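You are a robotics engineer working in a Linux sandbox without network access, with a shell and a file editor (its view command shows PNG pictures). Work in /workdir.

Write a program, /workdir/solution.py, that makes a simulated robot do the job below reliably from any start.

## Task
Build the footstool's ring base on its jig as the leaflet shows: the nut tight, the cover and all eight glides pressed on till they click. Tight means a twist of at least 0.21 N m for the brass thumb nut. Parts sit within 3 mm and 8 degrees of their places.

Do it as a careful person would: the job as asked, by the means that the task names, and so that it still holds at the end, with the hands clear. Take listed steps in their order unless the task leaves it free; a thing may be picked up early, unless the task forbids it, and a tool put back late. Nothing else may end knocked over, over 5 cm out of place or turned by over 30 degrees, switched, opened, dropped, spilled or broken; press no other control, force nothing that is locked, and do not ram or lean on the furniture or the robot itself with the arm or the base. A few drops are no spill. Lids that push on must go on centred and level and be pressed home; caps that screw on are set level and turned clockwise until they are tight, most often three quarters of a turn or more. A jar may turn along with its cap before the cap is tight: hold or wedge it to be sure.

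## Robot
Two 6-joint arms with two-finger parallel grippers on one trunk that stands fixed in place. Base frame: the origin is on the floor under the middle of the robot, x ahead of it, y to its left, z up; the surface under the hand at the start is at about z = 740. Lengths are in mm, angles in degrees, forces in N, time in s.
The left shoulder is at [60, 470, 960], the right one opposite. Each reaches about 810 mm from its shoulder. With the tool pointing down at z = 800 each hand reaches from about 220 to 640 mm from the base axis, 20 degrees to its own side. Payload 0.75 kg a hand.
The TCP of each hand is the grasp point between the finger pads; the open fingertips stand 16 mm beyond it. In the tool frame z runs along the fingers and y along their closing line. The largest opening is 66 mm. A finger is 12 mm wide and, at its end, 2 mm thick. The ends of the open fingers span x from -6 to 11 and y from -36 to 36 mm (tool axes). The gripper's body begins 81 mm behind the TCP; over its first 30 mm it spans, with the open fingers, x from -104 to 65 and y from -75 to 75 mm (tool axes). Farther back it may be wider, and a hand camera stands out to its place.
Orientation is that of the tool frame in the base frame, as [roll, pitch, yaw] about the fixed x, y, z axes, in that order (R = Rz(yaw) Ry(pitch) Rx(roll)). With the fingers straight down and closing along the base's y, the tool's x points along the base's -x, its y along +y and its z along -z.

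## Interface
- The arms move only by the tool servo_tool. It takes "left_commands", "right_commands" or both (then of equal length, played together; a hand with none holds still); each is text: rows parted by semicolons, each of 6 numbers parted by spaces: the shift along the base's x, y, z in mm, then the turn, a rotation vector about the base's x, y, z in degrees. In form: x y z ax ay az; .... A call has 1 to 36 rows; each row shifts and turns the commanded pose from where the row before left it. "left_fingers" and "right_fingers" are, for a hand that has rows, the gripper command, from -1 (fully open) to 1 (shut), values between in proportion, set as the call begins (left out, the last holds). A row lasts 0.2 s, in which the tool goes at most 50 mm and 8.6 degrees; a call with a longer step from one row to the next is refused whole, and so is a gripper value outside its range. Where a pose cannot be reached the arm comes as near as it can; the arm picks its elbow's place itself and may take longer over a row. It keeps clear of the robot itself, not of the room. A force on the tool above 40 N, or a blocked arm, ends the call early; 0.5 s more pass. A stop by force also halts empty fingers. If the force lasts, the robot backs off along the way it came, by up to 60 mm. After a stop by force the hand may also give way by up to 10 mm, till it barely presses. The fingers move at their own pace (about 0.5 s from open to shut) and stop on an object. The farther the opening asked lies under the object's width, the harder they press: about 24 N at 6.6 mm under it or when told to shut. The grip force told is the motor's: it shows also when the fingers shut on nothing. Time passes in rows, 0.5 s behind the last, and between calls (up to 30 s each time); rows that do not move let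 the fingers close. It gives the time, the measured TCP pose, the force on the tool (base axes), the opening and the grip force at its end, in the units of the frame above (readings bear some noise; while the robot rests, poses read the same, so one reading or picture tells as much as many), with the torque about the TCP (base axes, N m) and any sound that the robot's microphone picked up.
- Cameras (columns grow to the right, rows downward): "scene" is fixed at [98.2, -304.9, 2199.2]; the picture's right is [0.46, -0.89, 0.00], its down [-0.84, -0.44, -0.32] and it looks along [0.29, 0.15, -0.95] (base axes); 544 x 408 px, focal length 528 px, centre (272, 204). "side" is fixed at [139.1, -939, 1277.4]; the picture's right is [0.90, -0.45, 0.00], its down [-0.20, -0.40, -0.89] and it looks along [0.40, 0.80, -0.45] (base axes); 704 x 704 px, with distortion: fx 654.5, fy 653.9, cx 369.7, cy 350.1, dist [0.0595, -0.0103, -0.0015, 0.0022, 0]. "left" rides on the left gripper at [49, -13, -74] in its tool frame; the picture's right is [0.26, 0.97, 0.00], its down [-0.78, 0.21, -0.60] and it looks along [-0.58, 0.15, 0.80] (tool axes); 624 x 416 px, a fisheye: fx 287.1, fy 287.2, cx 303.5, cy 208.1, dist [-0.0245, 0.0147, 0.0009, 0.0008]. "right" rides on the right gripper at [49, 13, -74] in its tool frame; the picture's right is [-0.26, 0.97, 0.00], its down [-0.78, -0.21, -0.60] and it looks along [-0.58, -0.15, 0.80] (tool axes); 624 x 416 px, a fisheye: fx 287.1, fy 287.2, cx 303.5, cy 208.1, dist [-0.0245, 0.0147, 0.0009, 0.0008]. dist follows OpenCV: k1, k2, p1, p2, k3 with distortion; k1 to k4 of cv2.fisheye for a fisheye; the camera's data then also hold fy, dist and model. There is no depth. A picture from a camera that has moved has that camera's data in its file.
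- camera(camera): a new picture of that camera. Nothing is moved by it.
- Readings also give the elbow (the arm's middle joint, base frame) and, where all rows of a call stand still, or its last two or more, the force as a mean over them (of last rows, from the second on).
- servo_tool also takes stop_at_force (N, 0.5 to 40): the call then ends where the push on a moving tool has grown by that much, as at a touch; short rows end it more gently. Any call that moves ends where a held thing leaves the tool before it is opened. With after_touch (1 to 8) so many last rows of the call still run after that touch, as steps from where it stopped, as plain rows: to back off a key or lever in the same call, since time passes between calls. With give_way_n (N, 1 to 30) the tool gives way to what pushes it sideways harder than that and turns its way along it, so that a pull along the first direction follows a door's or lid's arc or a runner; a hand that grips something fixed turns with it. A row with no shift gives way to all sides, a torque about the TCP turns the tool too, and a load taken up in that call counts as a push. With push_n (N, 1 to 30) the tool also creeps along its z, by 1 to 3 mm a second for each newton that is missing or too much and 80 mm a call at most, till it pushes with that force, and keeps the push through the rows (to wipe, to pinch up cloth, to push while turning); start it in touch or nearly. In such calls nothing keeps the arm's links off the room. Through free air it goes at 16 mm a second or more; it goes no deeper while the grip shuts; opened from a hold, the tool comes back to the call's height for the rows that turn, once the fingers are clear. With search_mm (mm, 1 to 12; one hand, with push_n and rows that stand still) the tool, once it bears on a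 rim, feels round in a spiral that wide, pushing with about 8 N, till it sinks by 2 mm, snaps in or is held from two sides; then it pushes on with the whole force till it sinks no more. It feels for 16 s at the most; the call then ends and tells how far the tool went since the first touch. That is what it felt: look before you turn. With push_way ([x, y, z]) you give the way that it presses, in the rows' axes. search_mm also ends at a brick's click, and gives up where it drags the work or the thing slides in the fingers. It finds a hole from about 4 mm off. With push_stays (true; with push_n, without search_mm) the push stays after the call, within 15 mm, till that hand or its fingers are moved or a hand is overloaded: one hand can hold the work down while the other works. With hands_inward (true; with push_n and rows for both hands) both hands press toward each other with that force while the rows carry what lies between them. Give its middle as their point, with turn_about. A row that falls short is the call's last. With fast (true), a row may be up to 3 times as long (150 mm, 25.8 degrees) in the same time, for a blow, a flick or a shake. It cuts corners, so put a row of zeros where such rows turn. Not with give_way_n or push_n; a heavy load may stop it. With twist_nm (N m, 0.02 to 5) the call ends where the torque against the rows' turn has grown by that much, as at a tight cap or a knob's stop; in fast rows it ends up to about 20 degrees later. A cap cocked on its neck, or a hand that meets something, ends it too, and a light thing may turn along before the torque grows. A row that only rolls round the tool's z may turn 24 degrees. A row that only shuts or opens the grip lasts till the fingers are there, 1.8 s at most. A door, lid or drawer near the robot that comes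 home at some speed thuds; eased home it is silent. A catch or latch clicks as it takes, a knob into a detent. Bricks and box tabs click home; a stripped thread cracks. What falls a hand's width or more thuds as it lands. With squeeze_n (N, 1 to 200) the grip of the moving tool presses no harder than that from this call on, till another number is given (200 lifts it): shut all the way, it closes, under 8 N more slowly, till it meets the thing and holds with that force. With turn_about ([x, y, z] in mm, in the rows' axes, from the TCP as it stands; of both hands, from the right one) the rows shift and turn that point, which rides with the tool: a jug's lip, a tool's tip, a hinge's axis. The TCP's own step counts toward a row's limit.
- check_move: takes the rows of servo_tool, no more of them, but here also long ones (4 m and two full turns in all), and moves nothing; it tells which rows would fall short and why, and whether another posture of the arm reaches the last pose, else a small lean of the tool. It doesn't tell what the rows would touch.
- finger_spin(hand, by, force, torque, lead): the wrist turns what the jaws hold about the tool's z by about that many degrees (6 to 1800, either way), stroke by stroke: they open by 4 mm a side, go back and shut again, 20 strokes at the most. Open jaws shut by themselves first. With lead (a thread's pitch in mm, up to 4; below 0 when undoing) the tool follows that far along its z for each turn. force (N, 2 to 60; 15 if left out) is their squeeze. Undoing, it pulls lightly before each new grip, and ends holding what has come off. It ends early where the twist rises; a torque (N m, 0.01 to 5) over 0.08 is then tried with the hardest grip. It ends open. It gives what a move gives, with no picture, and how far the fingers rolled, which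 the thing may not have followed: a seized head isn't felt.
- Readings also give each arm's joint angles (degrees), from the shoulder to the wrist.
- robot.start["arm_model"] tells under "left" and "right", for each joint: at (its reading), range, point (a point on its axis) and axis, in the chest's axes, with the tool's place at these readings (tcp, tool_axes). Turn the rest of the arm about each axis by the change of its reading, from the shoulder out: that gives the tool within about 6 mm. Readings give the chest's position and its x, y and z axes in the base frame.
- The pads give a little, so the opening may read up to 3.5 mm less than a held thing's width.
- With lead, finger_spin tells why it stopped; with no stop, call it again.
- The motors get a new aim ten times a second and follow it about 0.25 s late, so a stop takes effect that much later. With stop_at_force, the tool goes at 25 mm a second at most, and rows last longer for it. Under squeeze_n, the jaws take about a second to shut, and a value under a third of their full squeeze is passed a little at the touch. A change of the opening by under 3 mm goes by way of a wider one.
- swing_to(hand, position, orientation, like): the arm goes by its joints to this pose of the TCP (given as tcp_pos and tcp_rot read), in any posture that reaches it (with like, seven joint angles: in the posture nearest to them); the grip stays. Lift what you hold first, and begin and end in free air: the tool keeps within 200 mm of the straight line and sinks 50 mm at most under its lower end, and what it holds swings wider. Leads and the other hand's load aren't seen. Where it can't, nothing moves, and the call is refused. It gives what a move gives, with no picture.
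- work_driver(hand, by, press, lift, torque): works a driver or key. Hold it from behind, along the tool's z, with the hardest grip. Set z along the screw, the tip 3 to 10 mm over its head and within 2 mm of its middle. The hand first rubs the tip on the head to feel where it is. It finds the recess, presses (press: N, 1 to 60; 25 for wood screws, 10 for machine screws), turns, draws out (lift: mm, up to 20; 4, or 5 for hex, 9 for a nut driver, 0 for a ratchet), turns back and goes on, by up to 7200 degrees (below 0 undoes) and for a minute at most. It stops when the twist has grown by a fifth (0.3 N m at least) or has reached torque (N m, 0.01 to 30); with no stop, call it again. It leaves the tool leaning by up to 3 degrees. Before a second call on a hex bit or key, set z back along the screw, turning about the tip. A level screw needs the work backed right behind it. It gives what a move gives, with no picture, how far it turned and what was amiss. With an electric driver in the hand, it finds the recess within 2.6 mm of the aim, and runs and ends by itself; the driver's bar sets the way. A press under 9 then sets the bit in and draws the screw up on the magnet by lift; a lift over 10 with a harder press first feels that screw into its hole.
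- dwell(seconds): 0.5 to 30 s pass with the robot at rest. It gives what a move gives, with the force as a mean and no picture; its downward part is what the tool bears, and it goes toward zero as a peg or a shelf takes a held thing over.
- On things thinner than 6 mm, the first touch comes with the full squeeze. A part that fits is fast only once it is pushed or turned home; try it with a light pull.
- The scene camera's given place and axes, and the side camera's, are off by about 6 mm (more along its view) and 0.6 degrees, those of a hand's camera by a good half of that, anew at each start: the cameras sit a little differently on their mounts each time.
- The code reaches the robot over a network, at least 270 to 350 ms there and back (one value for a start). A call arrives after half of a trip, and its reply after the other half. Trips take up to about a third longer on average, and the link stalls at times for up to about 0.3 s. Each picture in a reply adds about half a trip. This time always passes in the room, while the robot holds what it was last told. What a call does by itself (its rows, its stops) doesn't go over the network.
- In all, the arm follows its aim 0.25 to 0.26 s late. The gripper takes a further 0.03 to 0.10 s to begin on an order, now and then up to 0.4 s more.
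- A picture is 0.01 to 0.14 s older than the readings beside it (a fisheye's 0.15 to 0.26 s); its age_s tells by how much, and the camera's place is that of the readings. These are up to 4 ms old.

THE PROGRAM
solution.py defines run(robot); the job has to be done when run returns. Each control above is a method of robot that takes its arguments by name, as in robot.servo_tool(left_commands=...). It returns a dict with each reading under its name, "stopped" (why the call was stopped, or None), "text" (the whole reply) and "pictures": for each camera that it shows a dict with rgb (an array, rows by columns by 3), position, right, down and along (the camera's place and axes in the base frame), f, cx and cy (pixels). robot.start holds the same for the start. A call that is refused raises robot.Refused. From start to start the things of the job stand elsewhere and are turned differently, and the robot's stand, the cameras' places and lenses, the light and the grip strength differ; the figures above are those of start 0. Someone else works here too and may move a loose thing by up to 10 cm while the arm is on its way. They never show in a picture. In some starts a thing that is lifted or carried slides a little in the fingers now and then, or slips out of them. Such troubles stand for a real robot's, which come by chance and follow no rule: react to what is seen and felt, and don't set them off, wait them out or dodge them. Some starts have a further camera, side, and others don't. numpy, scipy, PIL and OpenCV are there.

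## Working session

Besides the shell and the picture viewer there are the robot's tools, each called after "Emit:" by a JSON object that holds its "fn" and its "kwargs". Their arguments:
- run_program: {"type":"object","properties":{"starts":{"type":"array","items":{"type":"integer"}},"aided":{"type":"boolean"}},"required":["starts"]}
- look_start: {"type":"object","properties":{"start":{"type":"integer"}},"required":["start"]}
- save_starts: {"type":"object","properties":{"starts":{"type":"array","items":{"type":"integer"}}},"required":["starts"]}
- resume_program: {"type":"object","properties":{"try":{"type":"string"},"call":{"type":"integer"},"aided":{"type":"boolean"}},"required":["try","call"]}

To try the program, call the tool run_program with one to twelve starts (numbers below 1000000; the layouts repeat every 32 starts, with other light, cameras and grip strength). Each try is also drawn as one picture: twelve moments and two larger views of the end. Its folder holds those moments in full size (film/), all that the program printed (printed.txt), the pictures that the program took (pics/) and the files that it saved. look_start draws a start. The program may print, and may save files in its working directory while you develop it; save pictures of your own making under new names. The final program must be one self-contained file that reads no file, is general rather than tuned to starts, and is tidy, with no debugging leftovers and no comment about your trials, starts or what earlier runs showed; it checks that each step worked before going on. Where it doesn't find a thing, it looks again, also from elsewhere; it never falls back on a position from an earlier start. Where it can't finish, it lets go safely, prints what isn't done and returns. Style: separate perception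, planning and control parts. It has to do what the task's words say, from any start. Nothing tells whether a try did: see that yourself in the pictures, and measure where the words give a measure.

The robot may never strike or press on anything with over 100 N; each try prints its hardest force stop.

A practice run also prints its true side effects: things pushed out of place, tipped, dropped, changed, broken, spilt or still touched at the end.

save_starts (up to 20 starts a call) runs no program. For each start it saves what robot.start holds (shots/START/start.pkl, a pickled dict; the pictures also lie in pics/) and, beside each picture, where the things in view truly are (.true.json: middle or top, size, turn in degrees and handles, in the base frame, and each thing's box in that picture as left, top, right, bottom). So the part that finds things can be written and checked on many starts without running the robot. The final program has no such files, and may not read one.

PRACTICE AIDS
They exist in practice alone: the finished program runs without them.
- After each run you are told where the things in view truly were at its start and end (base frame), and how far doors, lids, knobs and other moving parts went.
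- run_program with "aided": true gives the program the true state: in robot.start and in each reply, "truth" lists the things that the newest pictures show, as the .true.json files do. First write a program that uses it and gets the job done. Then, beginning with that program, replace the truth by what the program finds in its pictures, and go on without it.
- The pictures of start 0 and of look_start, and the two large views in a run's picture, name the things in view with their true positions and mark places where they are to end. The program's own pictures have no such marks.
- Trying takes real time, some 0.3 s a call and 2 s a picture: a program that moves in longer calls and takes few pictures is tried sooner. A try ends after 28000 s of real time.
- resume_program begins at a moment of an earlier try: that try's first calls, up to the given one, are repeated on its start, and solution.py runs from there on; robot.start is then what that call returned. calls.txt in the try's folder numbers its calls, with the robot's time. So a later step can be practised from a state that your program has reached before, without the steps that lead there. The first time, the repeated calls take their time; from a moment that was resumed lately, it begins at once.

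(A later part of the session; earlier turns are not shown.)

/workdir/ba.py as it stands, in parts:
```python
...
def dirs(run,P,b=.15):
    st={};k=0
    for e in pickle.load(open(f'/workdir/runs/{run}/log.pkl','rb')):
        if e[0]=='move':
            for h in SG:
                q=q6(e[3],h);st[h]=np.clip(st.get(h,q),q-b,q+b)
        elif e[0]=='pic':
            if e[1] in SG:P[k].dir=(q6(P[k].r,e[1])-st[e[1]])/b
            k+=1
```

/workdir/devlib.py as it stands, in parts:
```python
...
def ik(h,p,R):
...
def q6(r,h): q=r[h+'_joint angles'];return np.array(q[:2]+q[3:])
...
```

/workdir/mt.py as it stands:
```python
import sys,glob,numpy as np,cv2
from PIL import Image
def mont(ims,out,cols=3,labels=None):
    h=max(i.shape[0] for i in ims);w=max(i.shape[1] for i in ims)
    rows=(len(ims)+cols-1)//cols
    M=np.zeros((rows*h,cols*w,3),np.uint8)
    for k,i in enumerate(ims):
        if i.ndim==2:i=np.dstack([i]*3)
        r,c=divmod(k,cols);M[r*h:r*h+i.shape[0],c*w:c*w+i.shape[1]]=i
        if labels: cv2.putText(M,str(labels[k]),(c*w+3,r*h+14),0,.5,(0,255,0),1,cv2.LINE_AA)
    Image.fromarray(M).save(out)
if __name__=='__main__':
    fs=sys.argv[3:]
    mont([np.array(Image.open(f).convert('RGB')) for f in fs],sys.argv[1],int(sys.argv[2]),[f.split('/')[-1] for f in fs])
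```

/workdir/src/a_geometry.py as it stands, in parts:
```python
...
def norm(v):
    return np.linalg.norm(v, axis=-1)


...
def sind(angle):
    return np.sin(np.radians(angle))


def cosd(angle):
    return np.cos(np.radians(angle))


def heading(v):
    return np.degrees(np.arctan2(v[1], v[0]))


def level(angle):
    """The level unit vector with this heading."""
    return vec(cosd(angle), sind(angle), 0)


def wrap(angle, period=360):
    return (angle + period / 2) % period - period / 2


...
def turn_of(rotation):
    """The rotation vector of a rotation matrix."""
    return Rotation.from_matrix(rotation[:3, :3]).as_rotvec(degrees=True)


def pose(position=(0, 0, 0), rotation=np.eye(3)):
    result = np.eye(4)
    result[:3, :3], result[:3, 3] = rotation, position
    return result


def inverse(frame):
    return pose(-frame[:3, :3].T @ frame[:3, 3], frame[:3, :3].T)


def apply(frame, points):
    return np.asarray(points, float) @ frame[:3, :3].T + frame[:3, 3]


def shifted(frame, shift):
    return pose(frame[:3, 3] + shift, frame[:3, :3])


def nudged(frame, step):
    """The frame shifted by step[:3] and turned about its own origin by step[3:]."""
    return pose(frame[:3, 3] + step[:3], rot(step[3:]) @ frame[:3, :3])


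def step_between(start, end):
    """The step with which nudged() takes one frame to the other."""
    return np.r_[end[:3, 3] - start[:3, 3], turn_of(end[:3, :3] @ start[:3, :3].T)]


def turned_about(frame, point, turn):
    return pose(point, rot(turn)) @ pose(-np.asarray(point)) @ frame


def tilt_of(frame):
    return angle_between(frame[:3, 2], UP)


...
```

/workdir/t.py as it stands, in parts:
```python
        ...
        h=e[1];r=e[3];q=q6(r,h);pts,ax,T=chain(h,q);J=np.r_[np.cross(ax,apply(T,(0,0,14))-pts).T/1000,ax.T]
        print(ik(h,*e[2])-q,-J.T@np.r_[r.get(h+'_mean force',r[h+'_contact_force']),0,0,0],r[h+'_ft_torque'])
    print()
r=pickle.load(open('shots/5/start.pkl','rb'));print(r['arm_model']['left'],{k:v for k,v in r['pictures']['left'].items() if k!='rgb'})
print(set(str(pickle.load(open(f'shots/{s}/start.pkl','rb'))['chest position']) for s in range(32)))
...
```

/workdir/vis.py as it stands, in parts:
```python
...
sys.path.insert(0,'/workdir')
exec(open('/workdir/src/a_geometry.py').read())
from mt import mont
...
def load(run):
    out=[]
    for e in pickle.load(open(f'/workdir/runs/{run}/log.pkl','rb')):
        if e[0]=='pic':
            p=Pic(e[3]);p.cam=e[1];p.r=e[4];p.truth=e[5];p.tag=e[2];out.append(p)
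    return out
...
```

```bash
cd /workdir; cat > src/c_linkage.py <<'E'


# ======================================================================================
# Kinematics
# ======================================================================================

class Linkage:
    """Where one arm's tool is for given joint readings, and the other way round.

    `errors` holds what the readings miss: the zeros of the six joints, the shoulder's
    shift and lean, the lengths of the two long links, and a step of the tool."""

    SPREAD = np.r_[1.2, 1.2, 1.2, 2.5, 2.5, 2.5, 7, 5, 4, 0.4, 0.7, 1.5, 1.5,
                   0.7, 0.7, 0.7, 0.25, 0.25, 0.25]
    LOW = vec(-120, -60, 24, -115, 12, -168)
    HIGH = vec(120, 67, 160, 115, 121, 168)
    CRANK = np.degrees(np.arctan2(60, 300))

    def __init__(self, side, errors=None):
        self.side, self.sign = side, 1 if side == "right" else -1
        self.errors = e = np.zeros(len(self.SPREAD)) if errors is None else errors
        self.shoulder = pose(vec(60, -470 * self.sign, 960) + e[6:9], rot([e[9], e[10], 0]))
        self.upper, self.fore = np.hypot(60, 300) + e[11], 300 + e[12]
        self.hand = nudged(pose(199.7 * UP), e[13:19])

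    def frames(self, joints):
        """The frames behind the six joints."""
        q = joints + self.errors[:6]
        elbow = self.upper * vec(sind(self.CRANK), 0, cosd(self.CRANK))
        offsets = (0 * UP, 0 * UP, elbow, self.fore * UP, 0 * UP, 0 * UP)
        links = [pose(at, rot(axis * a)) for at, axis, a in zip(offsets, self.axes(), q)]
        return np.array(list(itertools.accumulate([self.shoulder] + links, np.matmul))[1:])

    def axes(self):
        roll = self.sign * UP
        return np.array([roll, EY, EY, roll, EY, roll])

    def tool(self, joints):
        return self.frames(joints)[-1] @ self.hand

    def jacobian(self, joints, point):
        """The step of a point that rides on the tool, for one degree of each joint."""
        frames = self.frames(joints)
        axes = np.einsum("nij,nj->ni", frames[:, :3, :3], self.axes())
        return np.c_[np.radians(np.cross(axes, point - frames[:, :3, 3])), axes].T

    def joints(self, tools):
        """The readings that give one tool pose or many; NaN where it is too far."""
        wrists = inverse(self.shoulder) @ tools @ inverse(self.hand)
        x, y, z = np.moveaxis(wrists[..., :3, 3], -1, 0)
        upper, fore = self.upper, self.fore
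        cosine = (x * x + y * y + z * z - upper ** 2 - fore ** 2) / (2 * upper * fore)
        bend = np.arccos(np.where(np.abs(cosine) <= 1, cosine, np.nan))
        swing = np.arctan2(y, x)
        lean = (np.arctan2(np.hypot(x, y), z)
                - np.arctan2(fore * np.sin(bend), upper + fore * np.cos(bend)))
        a, b, c = np.moveaxis(wrists[..., :3, :3], (-2, -1), (0, 1))
        a, b = np.cos(swing) * a + np.sin(swing) * b, np.cos(swing) * b - np.sin(swing) * a
        slope = lean + bend
        a, c = np.cos(slope) * a - np.sin(slope) * c, np.cos(slope) * c + np.sin(slope) * a
        angles = (self.sign * swing, lean, bend, self.sign * np.arctan2(b[2], a[2]),
                  np.arccos(np.clip(c[2], -1, 1)), self.sign * np.arctan2(c[1], -c[0]))
        crank = vec(0, -self.CRANK, self.CRANK, 0, 0, 0)
        return np.degrees(np.stack(angles, -1)) + crank - self.errors[:6]

    def allows(self, joints):
        return ((joints > self.LOW) & (joints < self.HIGH)).all(-1)

    def outward(self, point):
        """The heading from the shoulder to a point."""
        return heading(point[:2] - self.shoulder[:2, 3])


def pointing(position, yaw, pitch=0, spin=0):
    """A tool pose: fingers down, closing across `yaw`, then pitched toward `yaw`."""
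    return pose(position, rot(UP * yaw) @ rot(EY * (180 - pitch)) @ rot(UP * spin))
E
cat > src/m_arm.py <<'E'


# ======================================================================================
# Control: one arm
# ======================================================================================

class Arm:
    """Moves one arm along joint paths, leading each joint by the slack of its friction."""

    SLACK = vec(0.2, 0.7, 0.35, 0.12, 0.15, 0.25)
    GIVE = vec(0.73, 0.225, 0.2, 0.6, 0.48, 3.0)  # degrees for each N m
    MAX_ROWS = 36

    def __init__(self, robot, side):
        self.robot, self.side = robot, side
        self.nominal = self.linkage = Linkage(side)
        self.take(robot.start)
        self.aim = self.nominal.tool(self.q)
        self.slack, self.sense = self.SLACK.copy(), np.zeros(6)
        self.lag_doubt = np.array([np.diag([1.0, (0.5 * s) ** 2]) for s in self.SLACK])

    def take(self, reply):
        self.reply = reply
        turn = Rotation.from_euler("xyz", self.reading("tcp_rot"), degrees=True)
        self.q = self.nominal.joints(pose(self.reading("tcp_pos"), turn.as_matrix()))

    def reading(self, name):
        return np.array(self.reply[f"{self.side}_{name}"], float)

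    @property
    def tool(self):
        return self.linkage.tool(self.q)

    @property
    def width(self):
        return float(self.reading("width"))

    def send(self, aims, opening=None, **options):
        """Plays commanded poses, one a row. Tells whether all of them were played."""
        if opening is not None:
            options[f"{self.side}_fingers"] = float(np.clip(1 - opening / 33, -1, 1))
        rows = []
        for start, end in zip([self.aim] + aims, aims):
            step = step_between(start, end)
            count = int(max(norm(step[:3]) / 49, norm(step[3:]) / 8.5)) + 1
            rows += [np.round(step / count, 3)] * count
        for first in range(0, len(rows), self.MAX_ROWS):
            part = rows[first:first + self.MAX_ROWS]
            text = ";".join(" ".join(f"{value:.3f}" for value in row) for row in part)
            self.take(self.robot.servo_tool(**{f"{self.side}_commands": text}, **options))
            if self.reply["stopped"]:
                self.forget_aim()
                return False
            for row in part:
                self.aim = nudged(self.aim, row)
        return True

    def forget_aim(self):
        self.aim, self.sense = self.nominal.tool(self.q), np.zeros(6)
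        self.lag_doubt[:, 0, 0] += self.slack ** 2

    def lead(self, path, least=0.03):
        """The joint commands under which the joints themselves run along this path."""
        command, rest, commands = self.nominal.joints(self.aim), self.q, []
        for q in path:
            moves = np.abs(q - rest) > least
            self.sense = np.where(moves, np.sign(q - rest), self.sense)
            command = np.where(moves, q + self.sense * self.slack, command)
            rest = np.where(moves, q, rest)
            commands.append(command)
        return commands

    def follow(self, path, rest=2, free=True, **options):
        """Runs along a joint path; `free` says that the tool ends in free air."""
        aims = [self.nominal.tool(q) for q in self.lead(path)]
        done = self.send(aims + aims[-1:] * rest, **options)
        if done and free and rest:
            self.learn_lag()
        return done

    def learn_lag(self):
        """Splits how far each joint trails into its slack and an error of the aim."""
        command = self.nominal.joints(self.aim)
        surprise = command - self.q - self.sense * self.slack
        for j in np.flatnonzero(self.sense):
            row = vec(1, self.sense[j])
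            doubt = self.lag_doubt[j] + np.diag([0.05, 0.02]) ** 2
            gain = doubt @ row / (row @ doubt @ row + 0.07 ** 2)
            command[j] -= gain[0] * surprise[j]
            self.slack[j] = np.clip(self.slack[j] + gain[1] * surprise[j], 0, 2)
            self.lag_doubt[j] = doubt - np.outer(gain, row @ doubt)
        self.aim = self.nominal.tool(command)

    def line(self, goal, pace=25, start=None):
        """The joint path on which the tool goes straight, `pace` mm a row."""
        start = self.tool if start is None else start
        step = step_between(start, goal)
        count = int(max(norm(step[:3]) / pace, norm(step[3:]) / 7)) + 1
        tools = [nudged(start, step * (k + 1) / count) for k in range(count)]
        return list(self.linkage.joints(np.array(tools)))

    def swing(self, goal, start=None):
        """The joint path on which all joints turn evenly to the joint angles `goal`."""
        start = self.q if start is None else start
        tools = [self.linkage.tool(q) for q in np.linspace(start, goal, 6)]
        steps = np.array([step_between(a, b) for a, b in zip(tools, tools[1:])])
        count = int(5 * max(norm(steps[:, :3]).max() / 42, norm(steps[:, 3:]).max() / 8)) + 1
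        return list(np.linspace(start, goal, count + 1)[1:])

    def settle(self, goal, within=0.5, tries=3):
        """Brings the tool to a pose nearby, correcting till it is there."""
        for _ in range(tries):
            miss = step_between(self.tool, goal)
            if norm(miss[:3] * (1, 1, 0.5)) < within and norm(miss[3:]) < within:
                break
            if not self.follow(self.line(goal), rest=1):
                return False
        return True

    def fingers(self, opening, rows=2, **options):
        return self.send([self.aim] * rows, opening, **options)

    def pressing(self, joints, point, force):
        """The commanded pose that, with the arm held at `joints`, exerts just this force."""
        torques = np.degrees(self.linkage.jacobian(joints, point)[:3].T @ force) / 1000
        beyond = self.GIVE * torques
        return self.nominal.tool(joints + beyond + np.clip(beyond, -self.slack, self.slack))
E
cat > xlib.py <<'E'
import sys,pickle,time
sys.path.insert(0,'/workdir')
for f in('a_geometry','c_linkage','m_arm'):exec(open(f'/workdir/src/{f}.py').read())
np.set_printoptions(precision=2,suppress=True,linewidth=200)
class Log:
    def __init__(s,robot): s.r=robot;s.start=robot.start;s.log=[];s.last=robot.start;s.tag='';s.Refused=robot.Refused;s.keys=set(robot.start);s.n=0
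    def __getattr__(s,name):
        def f(**k):
            r=getattr(s.r,name)(**k);s.n+=1
            if name=='camera':s.log.append(('pic',k['camera'],s.tag,r['pictures'][k['camera']],{a:b for a,b in s.last.items() if a not in('pictures','truth')},r.get('truth')))
            else:
                s.last=r;s.log.append(('move',k,None,r))
                new={a:b for a,b in r.items() if a not in s.keys and 'mean force' not in a and 'allow' not in a and a not in('truth','stops so far')}
                if new or r['stopped']:print('   !!',s.n,new,r['stopped'])
            return r
        return f
    def save(s):pickle.dump(s.log,open('log.pkl','wb'))
CAL={'right':[-1.02,-0.92,-0.16,2.91,3.05,0.14,10.15,-1.17,-2.81,0.03,0.88,-0.56,-2.03,0.08,0.3,-0.52,0.05,-0.33,-0.01],'left':[0.44,-0.29,-0.15,-1.65,-1.04,-1.46,-5.67,-1.17,-2.22,0.11,0.27,0.93,0.52,0.59,-0.18,-0.58,-0.08,-0.19,0.01]}
def setup(robot):
    global R
    R=Log(robot);A=[]
    for h in('left','right'):
        a=Arm(R,h);x=np.array(CAL[h]);c=vec(49,13*a.nominal.sign,-74);x[13:16]+=c-rot(x[16:19])@c;a.linkage=Linkage(h,x);A.append(a)
    return R,*A
def st(a,tag,goal=None):
    print(R.n,tag,a.side[0],a.tool[:3,3].round(1),'' if goal is None else step_between(goal,a.tool).round(1),'F',a.reply.get(a.side+'_mean force',a.reading('contact_force')),a.reading('ft_torque'),'w',a.width,a.reading('finger_force'))
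def look(c,tag='',name=None,near=None):
    R.tag=tag;r=R.camera(camera=c)
    if name:
        L=[t for t in r['truth'] if name in t['name']]
        if not L:print('  not seen',name);return
        t=min(L,key=lambda t:norm(np.array(t['centre'])-near)) if near is not None else L[0]
        print('  ',tag,name,t['centre'],'yaw',t['yaw'],'tilt',t['tilt']);return t
def hop(a,goal,z=900,opening=None):
    up=shifted(a.tool,UP*max(0,z-a.tool[2,3]));dn=shifted(goal,UP*max(0,z-goal[2,3]))
    p=a.line(up,35);p+=a.swing(a.linkage.joints(dn),p[-1]);p+=a.line(goal,30,dn)
    assert np.isfinite(p).all(),p
    a.follow(p,opening=opening)
def down(a,goal,pace=8,free=True):a.follow(a.line(goal,pace),free=free)
def press(a,F,pt=(3,0,10),n=4):
    q=a.q;p=apply(a.tool,pt)
    a.send([a.pressing(q,p,-UP*F*(k+1)/n) for k in range(n)]+[a.pressing(q,p,-UP*F)]*3);st(a,f'press{F}')
def relax(a):a.send([a.nominal.tool(a.q)]*2);a.sense[:]=0
def tip(p,yaw,pitch=0,spin=0,d=10): return pointing(p,yaw,pitch,spin)@pose((-3,0,-d))
def pick(a,T,op,z=860):
    hop(a,shifted(T,UP*35),z,op);a.settle(shifted(T,UP*35));down(a,T);st(a,'down',T);a.fingers(0,4);st(a,'shut',T);down(a,shifted(T,UP*40),15);st(a,'lift')
def put(a,T,op,z=860):
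    hop(a,shifted(T,UP*25),z);a.settle(shifted(T,UP*25));down(a,shifted(T,-UP),5,False);st(a,'put',T);a.fingers(op,3);down(a,shifted(T,UP*40),15)
E
cat > solution.py <<'E'
import sys
sys.path.insert(0,'/workdir')
from xlib import *
def run(robot):
    R,l,r=setup(robot)
    try:
        J=vec(464,74,0)
        for a,p in((r,vec(400,-300,900)),(l,vec(330,250,900))):
            q=a.linkage.joints(pointing(p,a.linkage.outward(p)));a.follow(a.swing(q))
            for s in(3,0,3,0):a.follow(a.swing(q+s));print(a.q-q-s,a.slack)
        # hub: right -> table -> left
        p=vec(577,-197,749+32);T=tip(p,8,0,0,12);pick(r,T,66);t=look('right','hub','hub')
        S=vec(330,-125,740+32);S=vec(640,-130,772)
        # hub straight into the nest with the right arm needs a tilted grasp
        put(r,T,66,800);t=look('right','hub back','hub')
        p=vec(*t['centre'][:2],749+33);T=tip(p,t['yaw']+180+45,30,0,12);pick(r,T,66,800);look('right','hub','hub')
        T=tip(J+UP*(753.6+33),45,30,0,12)
        hop(r,shifted(T,UP*18),905);r.settle(shifted(T,UP*18));st(r,'hover',T);t=look('right','hub hover','hub')
        T=turned_about(shifted(T,(J-t['centre'])*(1,1,0)),J,-UP*wrap(t['yaw'],90));r.settle(shifted(T,UP*18));st(r,'hover',T)
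        down(r,shifted(T,-UP),3,False);st(r,'in',T);press(r,6);look('right','hub in','hub');relax(r);r.fingers(66,3);down(r,shifted(T,UP*50),15);look('right','hub free','hub')
        hop(r,pointing(vec(400,-300,900),20))
        # leg from the rack
        p=vec(469,373,782)+level(-90)*(-1.2)+UP*3;T=tip(p,-90,0,0,13);pick(l,T,40);t=look('left','leg','leg',p)
        for k,ang in enumerate((-45,)):
            c=J+level(ang)*(20+63.7);T=tip(J+level(ang)*(20+62.5)+UP*(792.7+28),ang,0,0,13)
            hop(l,shifted(T,UP*25),910);l.settle(shifted(T,UP*25));st(l,'hover',T);t=look('left','leg hover','leg',c+UP*850)
            T=turned_about(shifted(T,(c-t['centre'])*(1,1,0)),c,-UP*wrap(t['yaw']-ang));l.settle(shifted(T,UP*25));st(l,'hover',T);look('side','leg hover','leg',c+UP*850)
            for z in(12,4,-1):down(l,shifted(T,z*UP),3,False);st(l,'in',T)
            press(l,5);look('left','leg in','leg',c+UP*820);relax(l);l.fingers(35,3);down(l,shifted(T,UP*50),15);look('left','leg free','leg',c+UP*820)
        hop(l,pointing(vec(330,250,900),-40))
        # glides
        for p,g,pitch in((vec(470,-335,756),J+level(-90)*145,0),(vec(484,-201,756),J+level(-45)*145,35)):
            d=14 if pitch==0 else 11.5
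            T=tip(p,r.linkage.outward(p),pitch,0,d);pick(r,T,40);look('right','glide','glide',p+UP*40)
            g=g+UP*851;T=tip(g,r.linkage.outward(g),pitch,0,d)
            hop(r,shifted(T,UP*15),890);r.settle(shifted(T,UP*15));st(r,'hover',T);t=look('right','glide hover','glide',g)
            T=shifted(T,(g-t['centre'])*(1,1,0));r.settle(shifted(T,UP*15));st(r,'hover',T)
            down(r,T,3,False);st(r,'in',T);look('right','glide in','glide',g)
            for F in(5,10,15,20,25,30):press(r,F,n=1)
            look('right','glide pressed','glide',g);relax(r);r.fingers(40,3);down(r,shifted(T,UP*30),15);look('right','glide free','glide',g)
    finally:R.save();print('.'*1900)
E
```

```text
(no output)
```

Emit:
{"fn": "run_program", "kwargs": {"starts": [5], "aided": true}}

```text
start 5: the program crashed; ended at 98 s after 58 calls; force stops 0; side effects: rb leg2 is still touched; picture: runs/008_start5/film.png
truly, at the start (base frame, mm): stool leg middle [623.0, 345.0, 750.0], turned -49.0 degrees; stool leg middle [357.0, 451.0, 756.0], turned -105.0 degrees; stool leg middle [469.0, 373.0, 782.0], turned -90.0 degrees; stool leg middle [358.0, 252.0, 752.0], turned -179.0 degrees; stool hub middle [577.0, -197.0, 783.0], turned -172.0 degrees; clamp disc middle [547.0, -281.0, 759.0], turned -90.0 degrees; brass thumb nut middle [660.0, -288.0, 746.0], turned -166.0 degrees; hub cover middle [324.0, -367.0, 750.0], turned -177.0 degrees; ring glide middle [359.0, -262.0, 756.0], turned 41.0 degrees; ring glide middle [519.0, -400.0, 747.0], turned 60.0 degrees; ring glide middle [470.0, -335.0, 756.0], turned 37.0 degrees; ring glide middle [378.0, -407.0, 747.0], turned -88.0 degrees; ring glide middle [390.0, -117.0, 751.0], turned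 -178.0 degrees; ring glide middle [311.0, -287.0, 756.0], turned 89.0 degrees; ring glide middle [272.0, -193.0, 747.0], turned 91.0 degrees; ring glide middle [484.0, -201.0, 756.0], turned -24.0 degrees
truly, at the end (base frame, mm): stool leg middle [623.0, 345.0, 750.0], turned -49.0 degrees; stool leg middle [357.0, 451.0, 756.0], turned -105.0 degrees; stool leg middle [470.0, 372.0, 823.0], turned -91.0 degrees; stool leg middle [358.0, 252.0, 752.0], turned -179.0 degrees; stool hub middle [456.0, 59.0, 800.0], turned -170.0 degrees; clamp disc middle [547.0, -281.0, 759.0], turned -90.0 degrees; brass thumb nut middle [660.0, -288.0, 746.0], turned -166.0 degrees; hub cover middle [324.0, -367.0, 750.0], turned -177.0 degrees; ring glide middle [359.0, -262.0, 756.0], turned 41.0 degrees; ring glide middle [519.0, -400.0, 747.0], turned 60.0 degrees; ring glide middle [470.0, -335.0, 756.0], turned 36.0 degrees; ring glide middle [378.0, -407.0, 747.0], turned -88.0 degrees; ring glide middle [390.0, -117.0, 751.0], turned -178.0 degrees; ring glide middle [311.0, -287.0, 756.0], turned 89.0 degrees; ring glide middle [272.0, -193.0, 747.0], turned 91.0 degrees; ring glide middle [484.0, -201.0, 756.0], turned -24.0 degrees
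.......................................................................................................................................................................................................................................................................................................................................................................................................................................................................................................................................................................................................................................................................................................................................................................................................................................................................................................................................................................................................................................................................................................................................................................
Traceback (most recent call last):
  File "solution.py", line 26, in run
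    hop(l,shifted(T,UP*25),910);l.settle(shifted(T,UP*25));st(l,'hover',T);t=look('left','leg hover','leg',c+UP*850)
    ~~~^^^^^^^^^^^^^^^^^^^^^^^^
  File "/workdir/xlib.py", line 36, in hop
    p=a.line(up,35);p+=a.swing(a.linkage.joints(dn),p[-1]);p+=a.line(goal,30,dn)
                       ~~~~~~~^^^^^^^^^^^^^^^^^^^^^^^^^^^^
  File "<string>", line 106, in swing
  File "<string>", line 93, in step_between
  File "<string>", line 65, in turn_of
  File "scipy/spatial/transform/_rotation.pyx", line 1159, in scipy.spatial.transform._rotation.Rotation.from_matrix
numpy.linalg.LinAlgError: SVD did not converge
```

```bash
cd /workdir; d=$(ls -d runs/* | tail -1); echo $d; grep -v '^\.\.\.' $d/printed.txt | cut -c1-220
```

```text
runs/008_start5
[-0.25 -0.21  0.28 -0.2  -0.04 -0.14] [0.3  0.77 0.33 0.18 0.16 0.3 ]
[-0.3  -0.11  0.12  0.27 -0.05 -0.42] [0.22 0.74 0.39 0.24 0.15 0.19]
[ 0.09  0.11  0.24  0.15 -0.03  0.43] [0.2  0.71 0.33 0.21 0.16 0.09]
[ 0.28 -0.01 -0.09 -0.32 -0.24  0.07] [0.26 0.71 0.31 0.15 0.11 0.1 ]
[ 0.09 -0.07  0.12 -0.23  0.36 -0.2 ] [0.16 0.67 0.34 0.12 0.03 0.32]
[ 0.08  0.05 -0.08 -0.1   0.4  -0.13] [0.18 0.68 0.3  0.09 0.12 0.28]
[-0.08  0.02 -0.11  0.12  0.07 -0.13] [0.2  0.68 0.33 0.07 0.11 0.32]
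[-0.07 -0.25  0.35  0.25 -0.14 -0.06] [0.18 0.63 0.41 0.12 0.08 0.3 ]
15 down r [ 578.5 -198.1  787.1] [-1.5 -1.6 -5.9 -0.3  0.1 -0.1] F [1.04, 0.55, 2.27] [-0.01  0.1   0.07] w 65.9 0.0
16 shut r [ 578.4 -198.2  786.8] [-1.6 -1.6 -6.2 -0.5  0.3 -0.2] F [0.55, 0.63, 4.58] [0.17 0.2  0.1 ] w 55.0 22.2
17 lift r [ 576.6 -198.1  819.3]  F [2.04, 1.13, -5.99] [ 0.   -0.15 -0.06] w 55.0 21.9
   hub hub [576.0, -199.0, 816.0] yaw -172.0 tilt 1
23 put r [ 579.5 -197.4  789.4] [-0.5 -0.9 -3.6  0.1 -0.  -0.3] F [0.51, 0.66, 0.47] [-0.12  0.02 -0.02] w 55.0 22.5
   hub back hub [579.0, -197.0, 783.0] yaw -174.0 tilt 0
31 down r [ 575.5 -199.   792. ] [-1.4  0.6 -1.9  0.3  0.4 -0. ] F [-6.89, -3.0, 2.66] [-0.05  0.03  0.02] w 65.7 0.2
32 shut r [ 576.8 -197.5  792.6] [-0.   2.2 -1.3  0.5 -0.   0.4] F [-3.01, -1.62, 1.45] [-0.06  0.08  0.01] w 54.7 22.4
33 lift r [ 574.  -199.4  831.5]  F [2.96, 0.7, -6.47] [ 0.06 -0.14  0.  ] w 54.7 21.7
   hub hub [577.0, -197.0, 823.0] yaw -173.0 tilt 1
38 hover r [461.5  70.2 812.5] [-0.1 -1.4 14.  -0.5  0.1  0. ] F [ 5.7  9.3 -6.3] [ 0.1  -0.04  0.03] w 54.8 22.2
   hub hover hub [465.0, 74.0, 804.0] yaw 175.0 tilt 39
42 hover r [461.   71.4 817.2] [ 0.1  0.1 18.7  0.1  0.1 -0.1] F [ 9.9 14.  -5. ] [-0.08  0.1   0.04] w 54.8 21.7
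43 in r [463.3  73.9 811.6] [ 2.5  2.6 13.1  1.2 -1.4 -0.3] F [-1.32, -3.23, 10.25] [-0.2   0.16  0.  ] w 54.8 21.1
44 press6 r [462.   73.2 811.1]  F [1.71, 2.55, 8.93] [ 0.21 -0.08  0.02] w 54.8 21.9
   hub in hub [465.0, 77.0, 803.0] yaw -180.0 tilt 35
   hub free hub [456.0, 59.0, 800.0] yaw -170.0 tilt 0
55 down l [467.2 370.9 798.2] [-1.8 -0.3  0.2 -0.1  0.  -0.1] F [1.39, -0.48, 2.46] [ 0.    0.1  -0.02] w 39.7 0.1
56 shut l [467.6 371.1 797.8] [-1.4 -0.1 -0.2 -0.1 -0.2  0. ] F [1.71, -0.26, 4.21] [-0.06  0.05 -0.08] w 16.0 22.2
57 lift l [469.6 370.7 838.6]  F [-0.25, -0.33, -4.68] [ 0.02 -0.12  0.07] w 16.3 22.0
   leg leg [470.0, 372.0, 823.0] yaw -91.0 tilt 0
numpy/linalg/_linalg.py:2431: RuntimeWarning: invalid value encountered in det
  r = _umath_linalg.det(a, signature=signature)
Traceback (most recent call last):
  File "solution.py", line 26, in run
    hop(l,shifted(T,UP*25),910);l.settle(shifted(T,UP*25));st(l,'hover',T);t=look('left','leg hover','leg',c+UP*850)
    ~~~^^^^^^^^^^^^^^^^^^^^^^^^
  File "/workdir/xlib.py", line 36, in hop
    p=a.line(up,35);p+=a.swing(a.linkage.joints(dn),p[-1]);p+=a.line(goal,30,dn)
                       ~~~~~~~^^^^^^^^^^^^^^^^^^^^^^^^^^^^
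  File "<string>", line 106, in swing
  File "<string>", line 93, in step_between
  File "<string>", line 65, in turn_of
  File "scipy/spatial/transform/_rotation.pyx", line 1159, in scipy.spatial.transform._rotation.Rotation.from_matrix
numpy.linalg.LinAlgError: SVD did not converge
```

View /workdir/runs/008_start5/film.png

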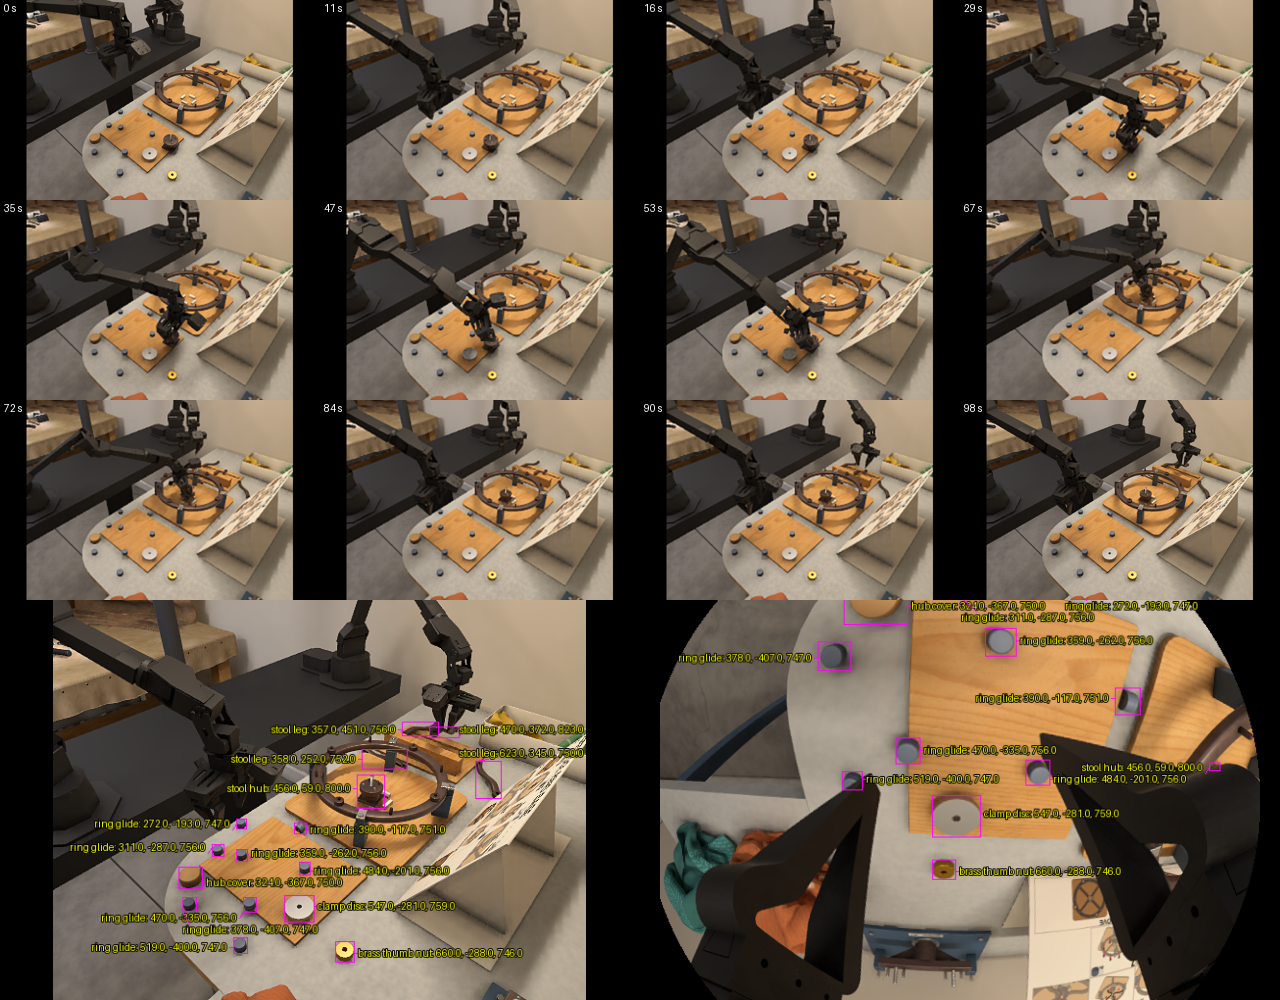

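```bash
cd /workdir; python3 mt.py v/a.png 2 $(ls runs/008_start5/pics/*.png | tail -7 | sed -n '1p;3p;4p;7p'); sed -n 34,38p runs/008_start5/calls.txt | cut -c1-900
```

```text
34 57.0 s camera
35 61.2 s servo_tool
36 62.5 s servo_tool
37 63.8 s servo_tool
38 65.0 s servo_tool
```

View /workdir/v/a.png

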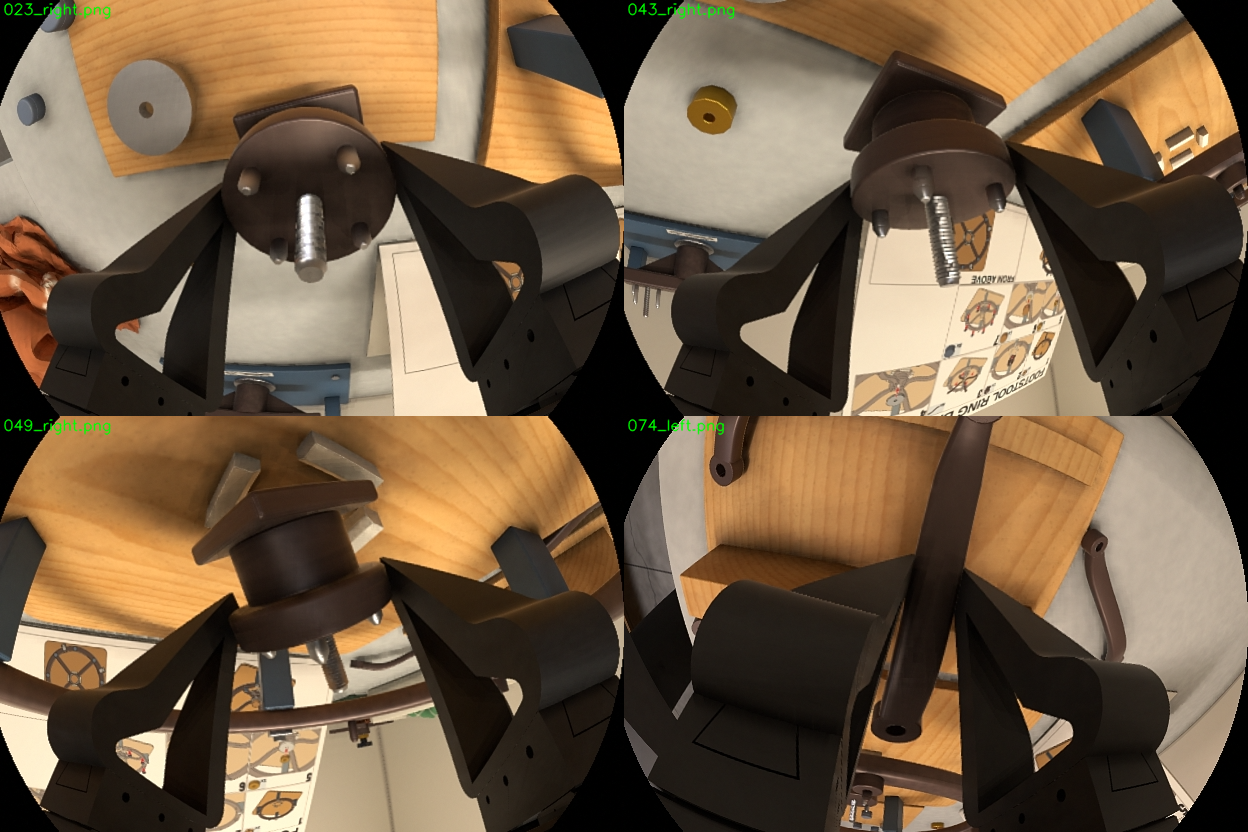

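```bash
cd /workdir; cat > t.py <<'E'
from xlib import *
from devlib import q6,ik
L=pickle.load(open('runs/007_start5/log.pkl','rb'))
on=0
for e in L:
    if e[0]=='tag':on=e[1]=='ramp';D=[] if on else D
    elif on:
        h=e[1];r=e[3];q=Linkage(h).joints(pose(r[h+'_tcp_pos'],Rotation.from_euler('xyz',r[h+'_tcp_rot'],degrees=True).as_matrix()));D.append(np.r_[ik(h,*e[2]),q6(r,h),q])
    if e[0]=='tag' and not on:
        D=np.array(D);print(h,'ik-read',(D[:,12:]-D[:,6:12]).mean(0),(D[:,12:]-D[:,6:12]).std(0))
        print('a ',' '.join('%4.1f'%v for v in D[:,0]-D[0,0]+.4))
        for j in range(6):lag=D[:,j]-D[:,6+j];print(j+1,'',' '.join('%4d'%round(v*100) for v in lag-lag.mean()))
L=pickle.load(open('runs/008_start5/log.pkl','rb'))
r=L[32][3];T=pose(r['right_tcp_pos'],Rotation.from_euler('xyz',r['right_tcp_rot'],degrees=True).as_matrix())
for row in L[34][1]['right_commands'].split(';'):
    T=nudged(T,np.array(row.split(),float));print(T[:3,3].round(),end=' ')
print(L[34][3]['text'])
E
python3 t.py
```

```text
left ik-read [ 0.01 -0.14  0.2  -0.   -0.1   0.05] [0.03 0.05 0.08 0.04 0.06 0.05]
a   0.4  0.8  1.2  1.6  2.0  2.4  2.8  3.2  2.8  2.4  2.0  1.6  1.2  0.8  0.4  0.0 -0.4 -0.8 -1.2 -1.6 -2.0 -1.6 -1.2 -0.8 -0.4  0.0  0.4  0.8  1.2  1.6  2.0  2.0  2.0
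1    40   20   10   20   10   10   10   10  -30  -20  -30  -30  -20  -20  -20  -20  -20  -30  -30  -20  -30   10   30   10   20   20   10    0   20   20   20   20   10
2    59   69   69   59   59   49   49   69   29  -11  -51  -81 -101  -81 -121  -81 -121  -91 -111  -91 -111  -61  -21   19   59   59   79   79   59   59   69   69   59
3   -28  -38  -28  -38  -28  -18   -8  -38    2   22    2   42   52   32   72   42   82   42   82   42   72   22  -18  -58  -28  -18  -48  -38  -28  -18  -48  -38  -28
4    -3  -13   27   17    7    7    7    7    7    7   -3   -3  -13  -23  -23  -13  -33   -3   -3  -23   -3    7  -13   17    7   -3  -13   27   27    7   -3   -3    7
5    -6   14    4   14    4  -16  -16   24   34    4   14  -36   -6   14  -36   -6  -46   -6  -46   -6  -36    4   24   64    4  -26   14    4    4   -6   14   14   14
6    10   10   10   30   40   20   20   20  -20  -20  -40  -50  -60  -10  -20  -40  -40  -10  -20  -20  -40    0   20   20   30   40   40   30    0   10   20   20   10
right ik-read [ 0.   -0.09  0.12  0.   -0.06  0.06] [0.03 0.04 0.04 0.05 0.05 0.05]
a   0.4  0.8  1.2  1.6  2.0  2.4  2.8  3.2  2.8  2.4  2.0  1.6  1.2  0.8  0.4 -0.0 -0.4 -0.8 -1.2 -1.6 -2.0 -1.6 -1.2 -0.8 -0.4 -0.0  0.4  0.8  1.2  1.6  2.0  2.0  2.0
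1    19   39   19   19   29   29   39    9  -31  -41  -41  -41  -41  -31  -31  -21  -41  -31  -41  -31  -41   -1   39    9   19   29    9   19   29   39   29   19   19
2    46   36   66   56   76   46   66   36    6  -34  -74  -74  -64  -74  -84  -74  -74  -84  -74  -84  -74  -34    6   46   46   56   36   46   36   36   56   46   46
3   -13  -13  -43  -43  -73  -43  -63  -23   17   47   77   37   37   47   57   47   47   67   47   77   57   17  -23  -23  -33  -43  -23  -33  -23  -33  -53  -43  -33
4    -1  -11   29   29   19    9    9   49    9   -1   -1   -1   -1  -21  -31  -51  -21  -41  -11  -41  -21   -1  -11   29    9   -1   39   19   19    9   -1   -1   -1
5     9  -11   29    9   39    9   39   -1  -21  -21  -41   -1   -1   -1  -11  -31  -21  -31  -11  -31  -21   19   -1   -1   -1    9   -1   19  -11   19   19   19   19
6   -17   23   13   33   13   13   23  -17  -37  -37  -47  -47  -37  -27  -27   33   -7    3  -27  -17    3   33   43   13   33   13  -17   13   43   23    3   -7   -7
[ 571. -194.  856.] [ 570. -194.  881.] [ 570. -195.  906.] [ 564. -158.  885.] [ 557. -122.  884.] [546. -85. 884.] [533. -50. 884.] [516. -15. 884.] [497.  19. 884.] [475.  51. 884.] [450.  81. 885.] [455.  76. 850.] [454.  75. 821.] [453.  75. 791.] [453.  75. 791.] [453.  75. 791.] time: 61.2
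left_tcp_pos: [333.0, 251.4, 905.1]
left_tcp_rot: [-178.4, -0.3, 144.4]
left_contact_force: [0.6, -0.2, -0.6]
left_mean force: [0.87, -0.47, -0.63]
left_ft_torque: [-0.01, 0.0, 0.04]
left_width: 65.7
left_finger_force: 0.1
left_joint angles: [37.8, 5.8, 0.0, 113.7, 1.9, 60.8, 1.2]
left_elbow: [132.1, 413.5, 1253.2]
right_tcp_pos: [457.0, 81.2, 814.0]
right_tcp_rot: [-175.2, 32.2, -130.4]
right_contact_force: [1.2, 1.3, 3.5]
right_mean force: [0.81, 1.37, 2.82]
right_ft_torque: [-0.19, 0.13, 0.03]
right_width: 54.8
right_finger_force: 21.4
right_joint angles: [56.8, 58.6, 0.0, 47.4, -12.6, 43.2, 15.4]
right_elbow: [218.5, -230.7, 1064.8]
right joints allow a turn about the tool's z of: [160.0, -190.0]
chest position: [-0.1, -0.1, 960.0]
chest axes: [[1.0, 0.0, 0.0001], [0.0, 1.0, 0.0], [-0.0001, 0.0, 1.0]]
```

```bash
cd /workdir; cat > t.py <<'E'
from ba import *
objs,Ts=pickle.load(open('v/ba4.pkl','rb'))
for o in objs:
    if 'leg' in o.name:print(o.name,list(o.T[:3,3].round(1)),list(turn_of(o.T).round(1)),o.T[:3,:3].round(2)[2])
pickle.dump([o.T for o in objs if 'leg' in o.name],open('v/legs5.pkl','wb'))
E
python3 t.py | sed 's/np.float64//g'
sed -i 's/least=0.03/least=0.07/' src/m_arm.py
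cat >> xlib.py <<'E'
J=vec(464,74,0)
def warm(l,r):
    for a,p in((r,vec(400,-300,900)),(l,vec(330,300,900))):
        q=a.linkage.joints(pointing(p,a.linkage.outward(p)));hop(a,a.linkage.tool(q),930)
        for s in(3,0,3,0):a.follow(a.swing(q+s))
def legto(l,L,ang,G,x=62.5):
    T=L@G;pick(l,T,40,880);c0=apply(L,(63.7,0,25));print('was',c0.round(),heading(L[:3,0]),tilt_of(L));look('left','leg','leg',c0+UP*40)
    goal=pose(J+level(ang)*20+UP*792.7,rot(UP*ang));c=apply(goal,(63.7,0,25));T=goal@G
    hop(l,shifted(T,UP*25),925);l.settle(shifted(T,UP*25));st(l,'hover',T);t=look('left','leg hover','leg',c+UP*25)
    T=turned_about(shifted(l.tool,(c-t['centre'])),c,-UP*wrap(t['yaw']-ang));l.settle(shifted(T,UP*25),tries=5);st(l,'hover',T);look('side','leg hover','leg',c+UP*25)
    for z in(12,4,-1):down(l,shifted(T,z*UP),3,False);st(l,'in',T)
    press(l,5);look('left','leg in','leg',c);relax(l);l.fingers(35,3);down(l,shifted(T,UP*50),15);look('left','leg free','leg',c)
E
cat > solution.py <<'E'
import sys
sys.path.insert(0,'/workdir')
from xlib import *
def run(robot):
    R,l,r=setup(robot)
    try:
        warm(l,r)
        p=vec(577,-197,749+33);T=tip(p,8+45,30,0,10);pick(r,T,66,880);look('right','hub','hub')
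        T=tip(J+UP*(753.6+33),45,30,0,10)
        hop(r,shifted(T,UP*22),940);r.settle(shifted(T,UP*22));st(r,'hover',T);t=look('right','hub hover','hub')
        T=turned_about(shifted(r.tool,J+UP*788-t['centre']),J,-UP*wrap(t['yaw'],90));r.settle(shifted(T,UP*18));st(r,'hover',T)
        down(r,shifted(T,-UP),3,False);st(r,'in',T);press(r,6);look('right','hub in','hub');relax(r);r.fingers(66,3);down(r,shifted(T,UP*50),15);look('right','hub free','hub')
        hop(r,pointing(vec(400,-300,900),20),930)
        Ls=pickle.load(open('/workdir/v/legs5.pkl','rb'));near=lambda p:min(Ls,key=lambda L:norm(apply(L,(63,0,25))[:2]-p))
        legto(l,near((469,373)),135,tip(vec(62.5,0,28.8),180,0,0,10))
        legto(l,near((623,345)),-45,tip(vec(62.5,0,28.8),0,30,0,10))
        legto(l,near((357,451)),-135,turned_about(tip(vec(62.5,0,28.8),0,0,0,10),vec(62.5,0,28.8),EX*25))
        hop(l,pointing(vec(330,300,900),-40),930)
        for p,g,pitch in((vec(470,-335,756),J+level(-90)*145,0),(vec(484,-201,756),J+level(-45)*145,35)):
            d=11
            T=tip(p,r.linkage.outward(p),pitch,0,d);pick(r,T,40,900);look('right','glide','glide',p+UP*40)
            g=g+UP*851;T=tip(g,r.linkage.outward(g),pitch,0,d)
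            hop(r,shifted(T,UP*18),900);r.settle(shifted(T,UP*18));st(r,'hover',T);t=look('right','glide hover','glide',g)
            T=shifted(r.tool,g-t['centre']);r.settle(shifted(T,UP*13),tries=5);st(r,'hover',T)
            down(r,T,3,False);st(r,'in',T);look('right','glide in','glide',g)
            for F in(5,10,15,20,25,30):press(r,F,n=1)
            look('right','glide pressed','glide',g);relax(r);r.fingers(40,3);down(r,shifted(T,UP*30),15);look('right','glide free','glide',g)
    finally:R.save();print('.'*1900)
E
```

```text
leg [(469.1), (437.5), (755.5)] [(0.3), (0.6), (-90.1)] [-0.01 -0.    1.  ]
leg [(573.8), (393.6), (746.4)] [(-2.4), (23.1), (-46.2)] [-0.33 -0.19  0.92]
leg [(377.3), (516.7), (745.1)] [(16.7), (6.3), (-105.3)] [-0.26  0.07  0.96]
leg [(426.0), (252.6), (751.3)] [(0.9), (-158.2), (-0.3)] [ 0.37  0.01 -0.93]
```

Emit:
{"fn": "run_program", "kwargs": {"starts": [5], "aided": true}}

```text
start 5: the program ran to its end; ended at 297 s after 181 calls; force stops 0; side effects: none; picture: runs/009_start5/film.png
truly, at the start (base frame, mm): stool leg middle [623.0, 345.0, 750.0], turned -49.0 degrees; stool leg middle [357.0, 451.0, 756.0], turned -105.0 degrees; stool leg middle [469.0, 373.0, 782.0], turned -90.0 degrees; stool leg middle [358.0, 252.0, 752.0], turned -179.0 degrees; stool hub middle [577.0, -197.0, 783.0], turned -172.0 degrees; clamp disc middle [547.0, -281.0, 759.0], turned -90.0 degrees; brass thumb nut middle [660.0, -288.0, 746.0], turned -166.0 degrees; hub cover middle [324.0, -367.0, 750.0], turned -177.0 degrees; ring glide middle [359.0, -262.0, 756.0], turned 41.0 degrees; ring glide middle [519.0, -400.0, 747.0], turned 60.0 degrees; ring glide middle [470.0, -335.0, 756.0], turned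 37.0 degrees; ring glide middle [378.0, -407.0, 747.0], turned -88.0 degrees; ring glide middle [390.0, -117.0, 751.0], turned -178.0 degrees; ring glide middle [311.0, -287.0, 756.0], turned 89.0 degrees; ring glide middle [272.0, -193.0, 747.0], turned 91.0 degrees; ring glide middle [484.0, -201.0, 756.0], turned -24.0 degrees
truly, at the end (base frame, mm): stool leg middle [523.0, 16.0, 820.0], turned -45.0 degrees; stool leg middle [401.0, 13.0, 802.0], turned -162.0 degrees; stool leg middle [405.0, 133.0, 820.0], turned 135.0 degrees; stool leg middle [358.0, 252.0, 752.0], turned -179.0 degrees; stool hub middle [464.0, 74.0, 789.0], turned -180.0 degrees; clamp disc middle [549.0, -286.0, 759.0], turned -90.0 degrees; brass thumb nut middle [660.0, -288.0, 746.0], turned -166.0 degrees; hub cover middle [324.0, -367.0, 750.0], turned -177.0 degrees; ring glide middle [361.0, -265.0, 756.0], turned 40.0 degrees; ring glide middle [519.0, -400.0, 747.0], turned 60.0 degrees; ring glide middle [464.0, -71.0, 853.0], turned 63.0 degrees; ring glide middle [378.0, -407.0, 747.0], turned -88.0 degrees; ring glide middle [390.0, -117.0, 751.0], turned -178.0 degrees; ring glide middle [313.0, -289.0, 756.0], turned 88.0 degrees; ring glide middle [272.0, -193.0, 747.0], turned 91.0 degrees; ring glide middle [567.0, -29.0, 853.0], turned -23.0 degrees
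.2 861.1]  F [-1.14, -0.5, 15.89] [-0.04  0.05 -0.05] w 19.6 21.8
173 press15 r [557.3 -37.1 860.9]  F [2.02, 2.46, 21.26] [ 0.02  0.14 -0.1 ] w 19.6 22.0
174 press20 r [557.3 -37.2 860.7]  F [1.6, 2.02, 25.45] [ 0.01  0.22 -0.09] w 19.6 22.2
175 press25 r [557.6 -37.2 860.6]  F [4.3, 3.95, 30.39] [0.05 0.2  0.07] w 19.6 21.7
176 press30 r [557.6 -37.2 860.4]  F [3.18, 2.85, 33.5] [0.08 0.22 0.09] w 19.6 22.0
   glide pressed glide [567.0, -29.0, 853.0] yaw -23.0 tilt 0
   !! 178 {'heard': 'pop'} None
   !! 179 {'heard': 'snap'} None
   glide free glide [567.0, -29.0, 853.0] yaw -23.0 tilt 0
.........................................................................................................................................................................................................................................................................................................................................................................................................................................................................................................................................................................................................................................................................................................................................................................................................................................................................................................................................................................................................................................................................................................................................................................................................................................................................................................................................................................................................................................................................................................................................................................................................................................................................................................................................................................................................................................................................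...................................................................................................
```

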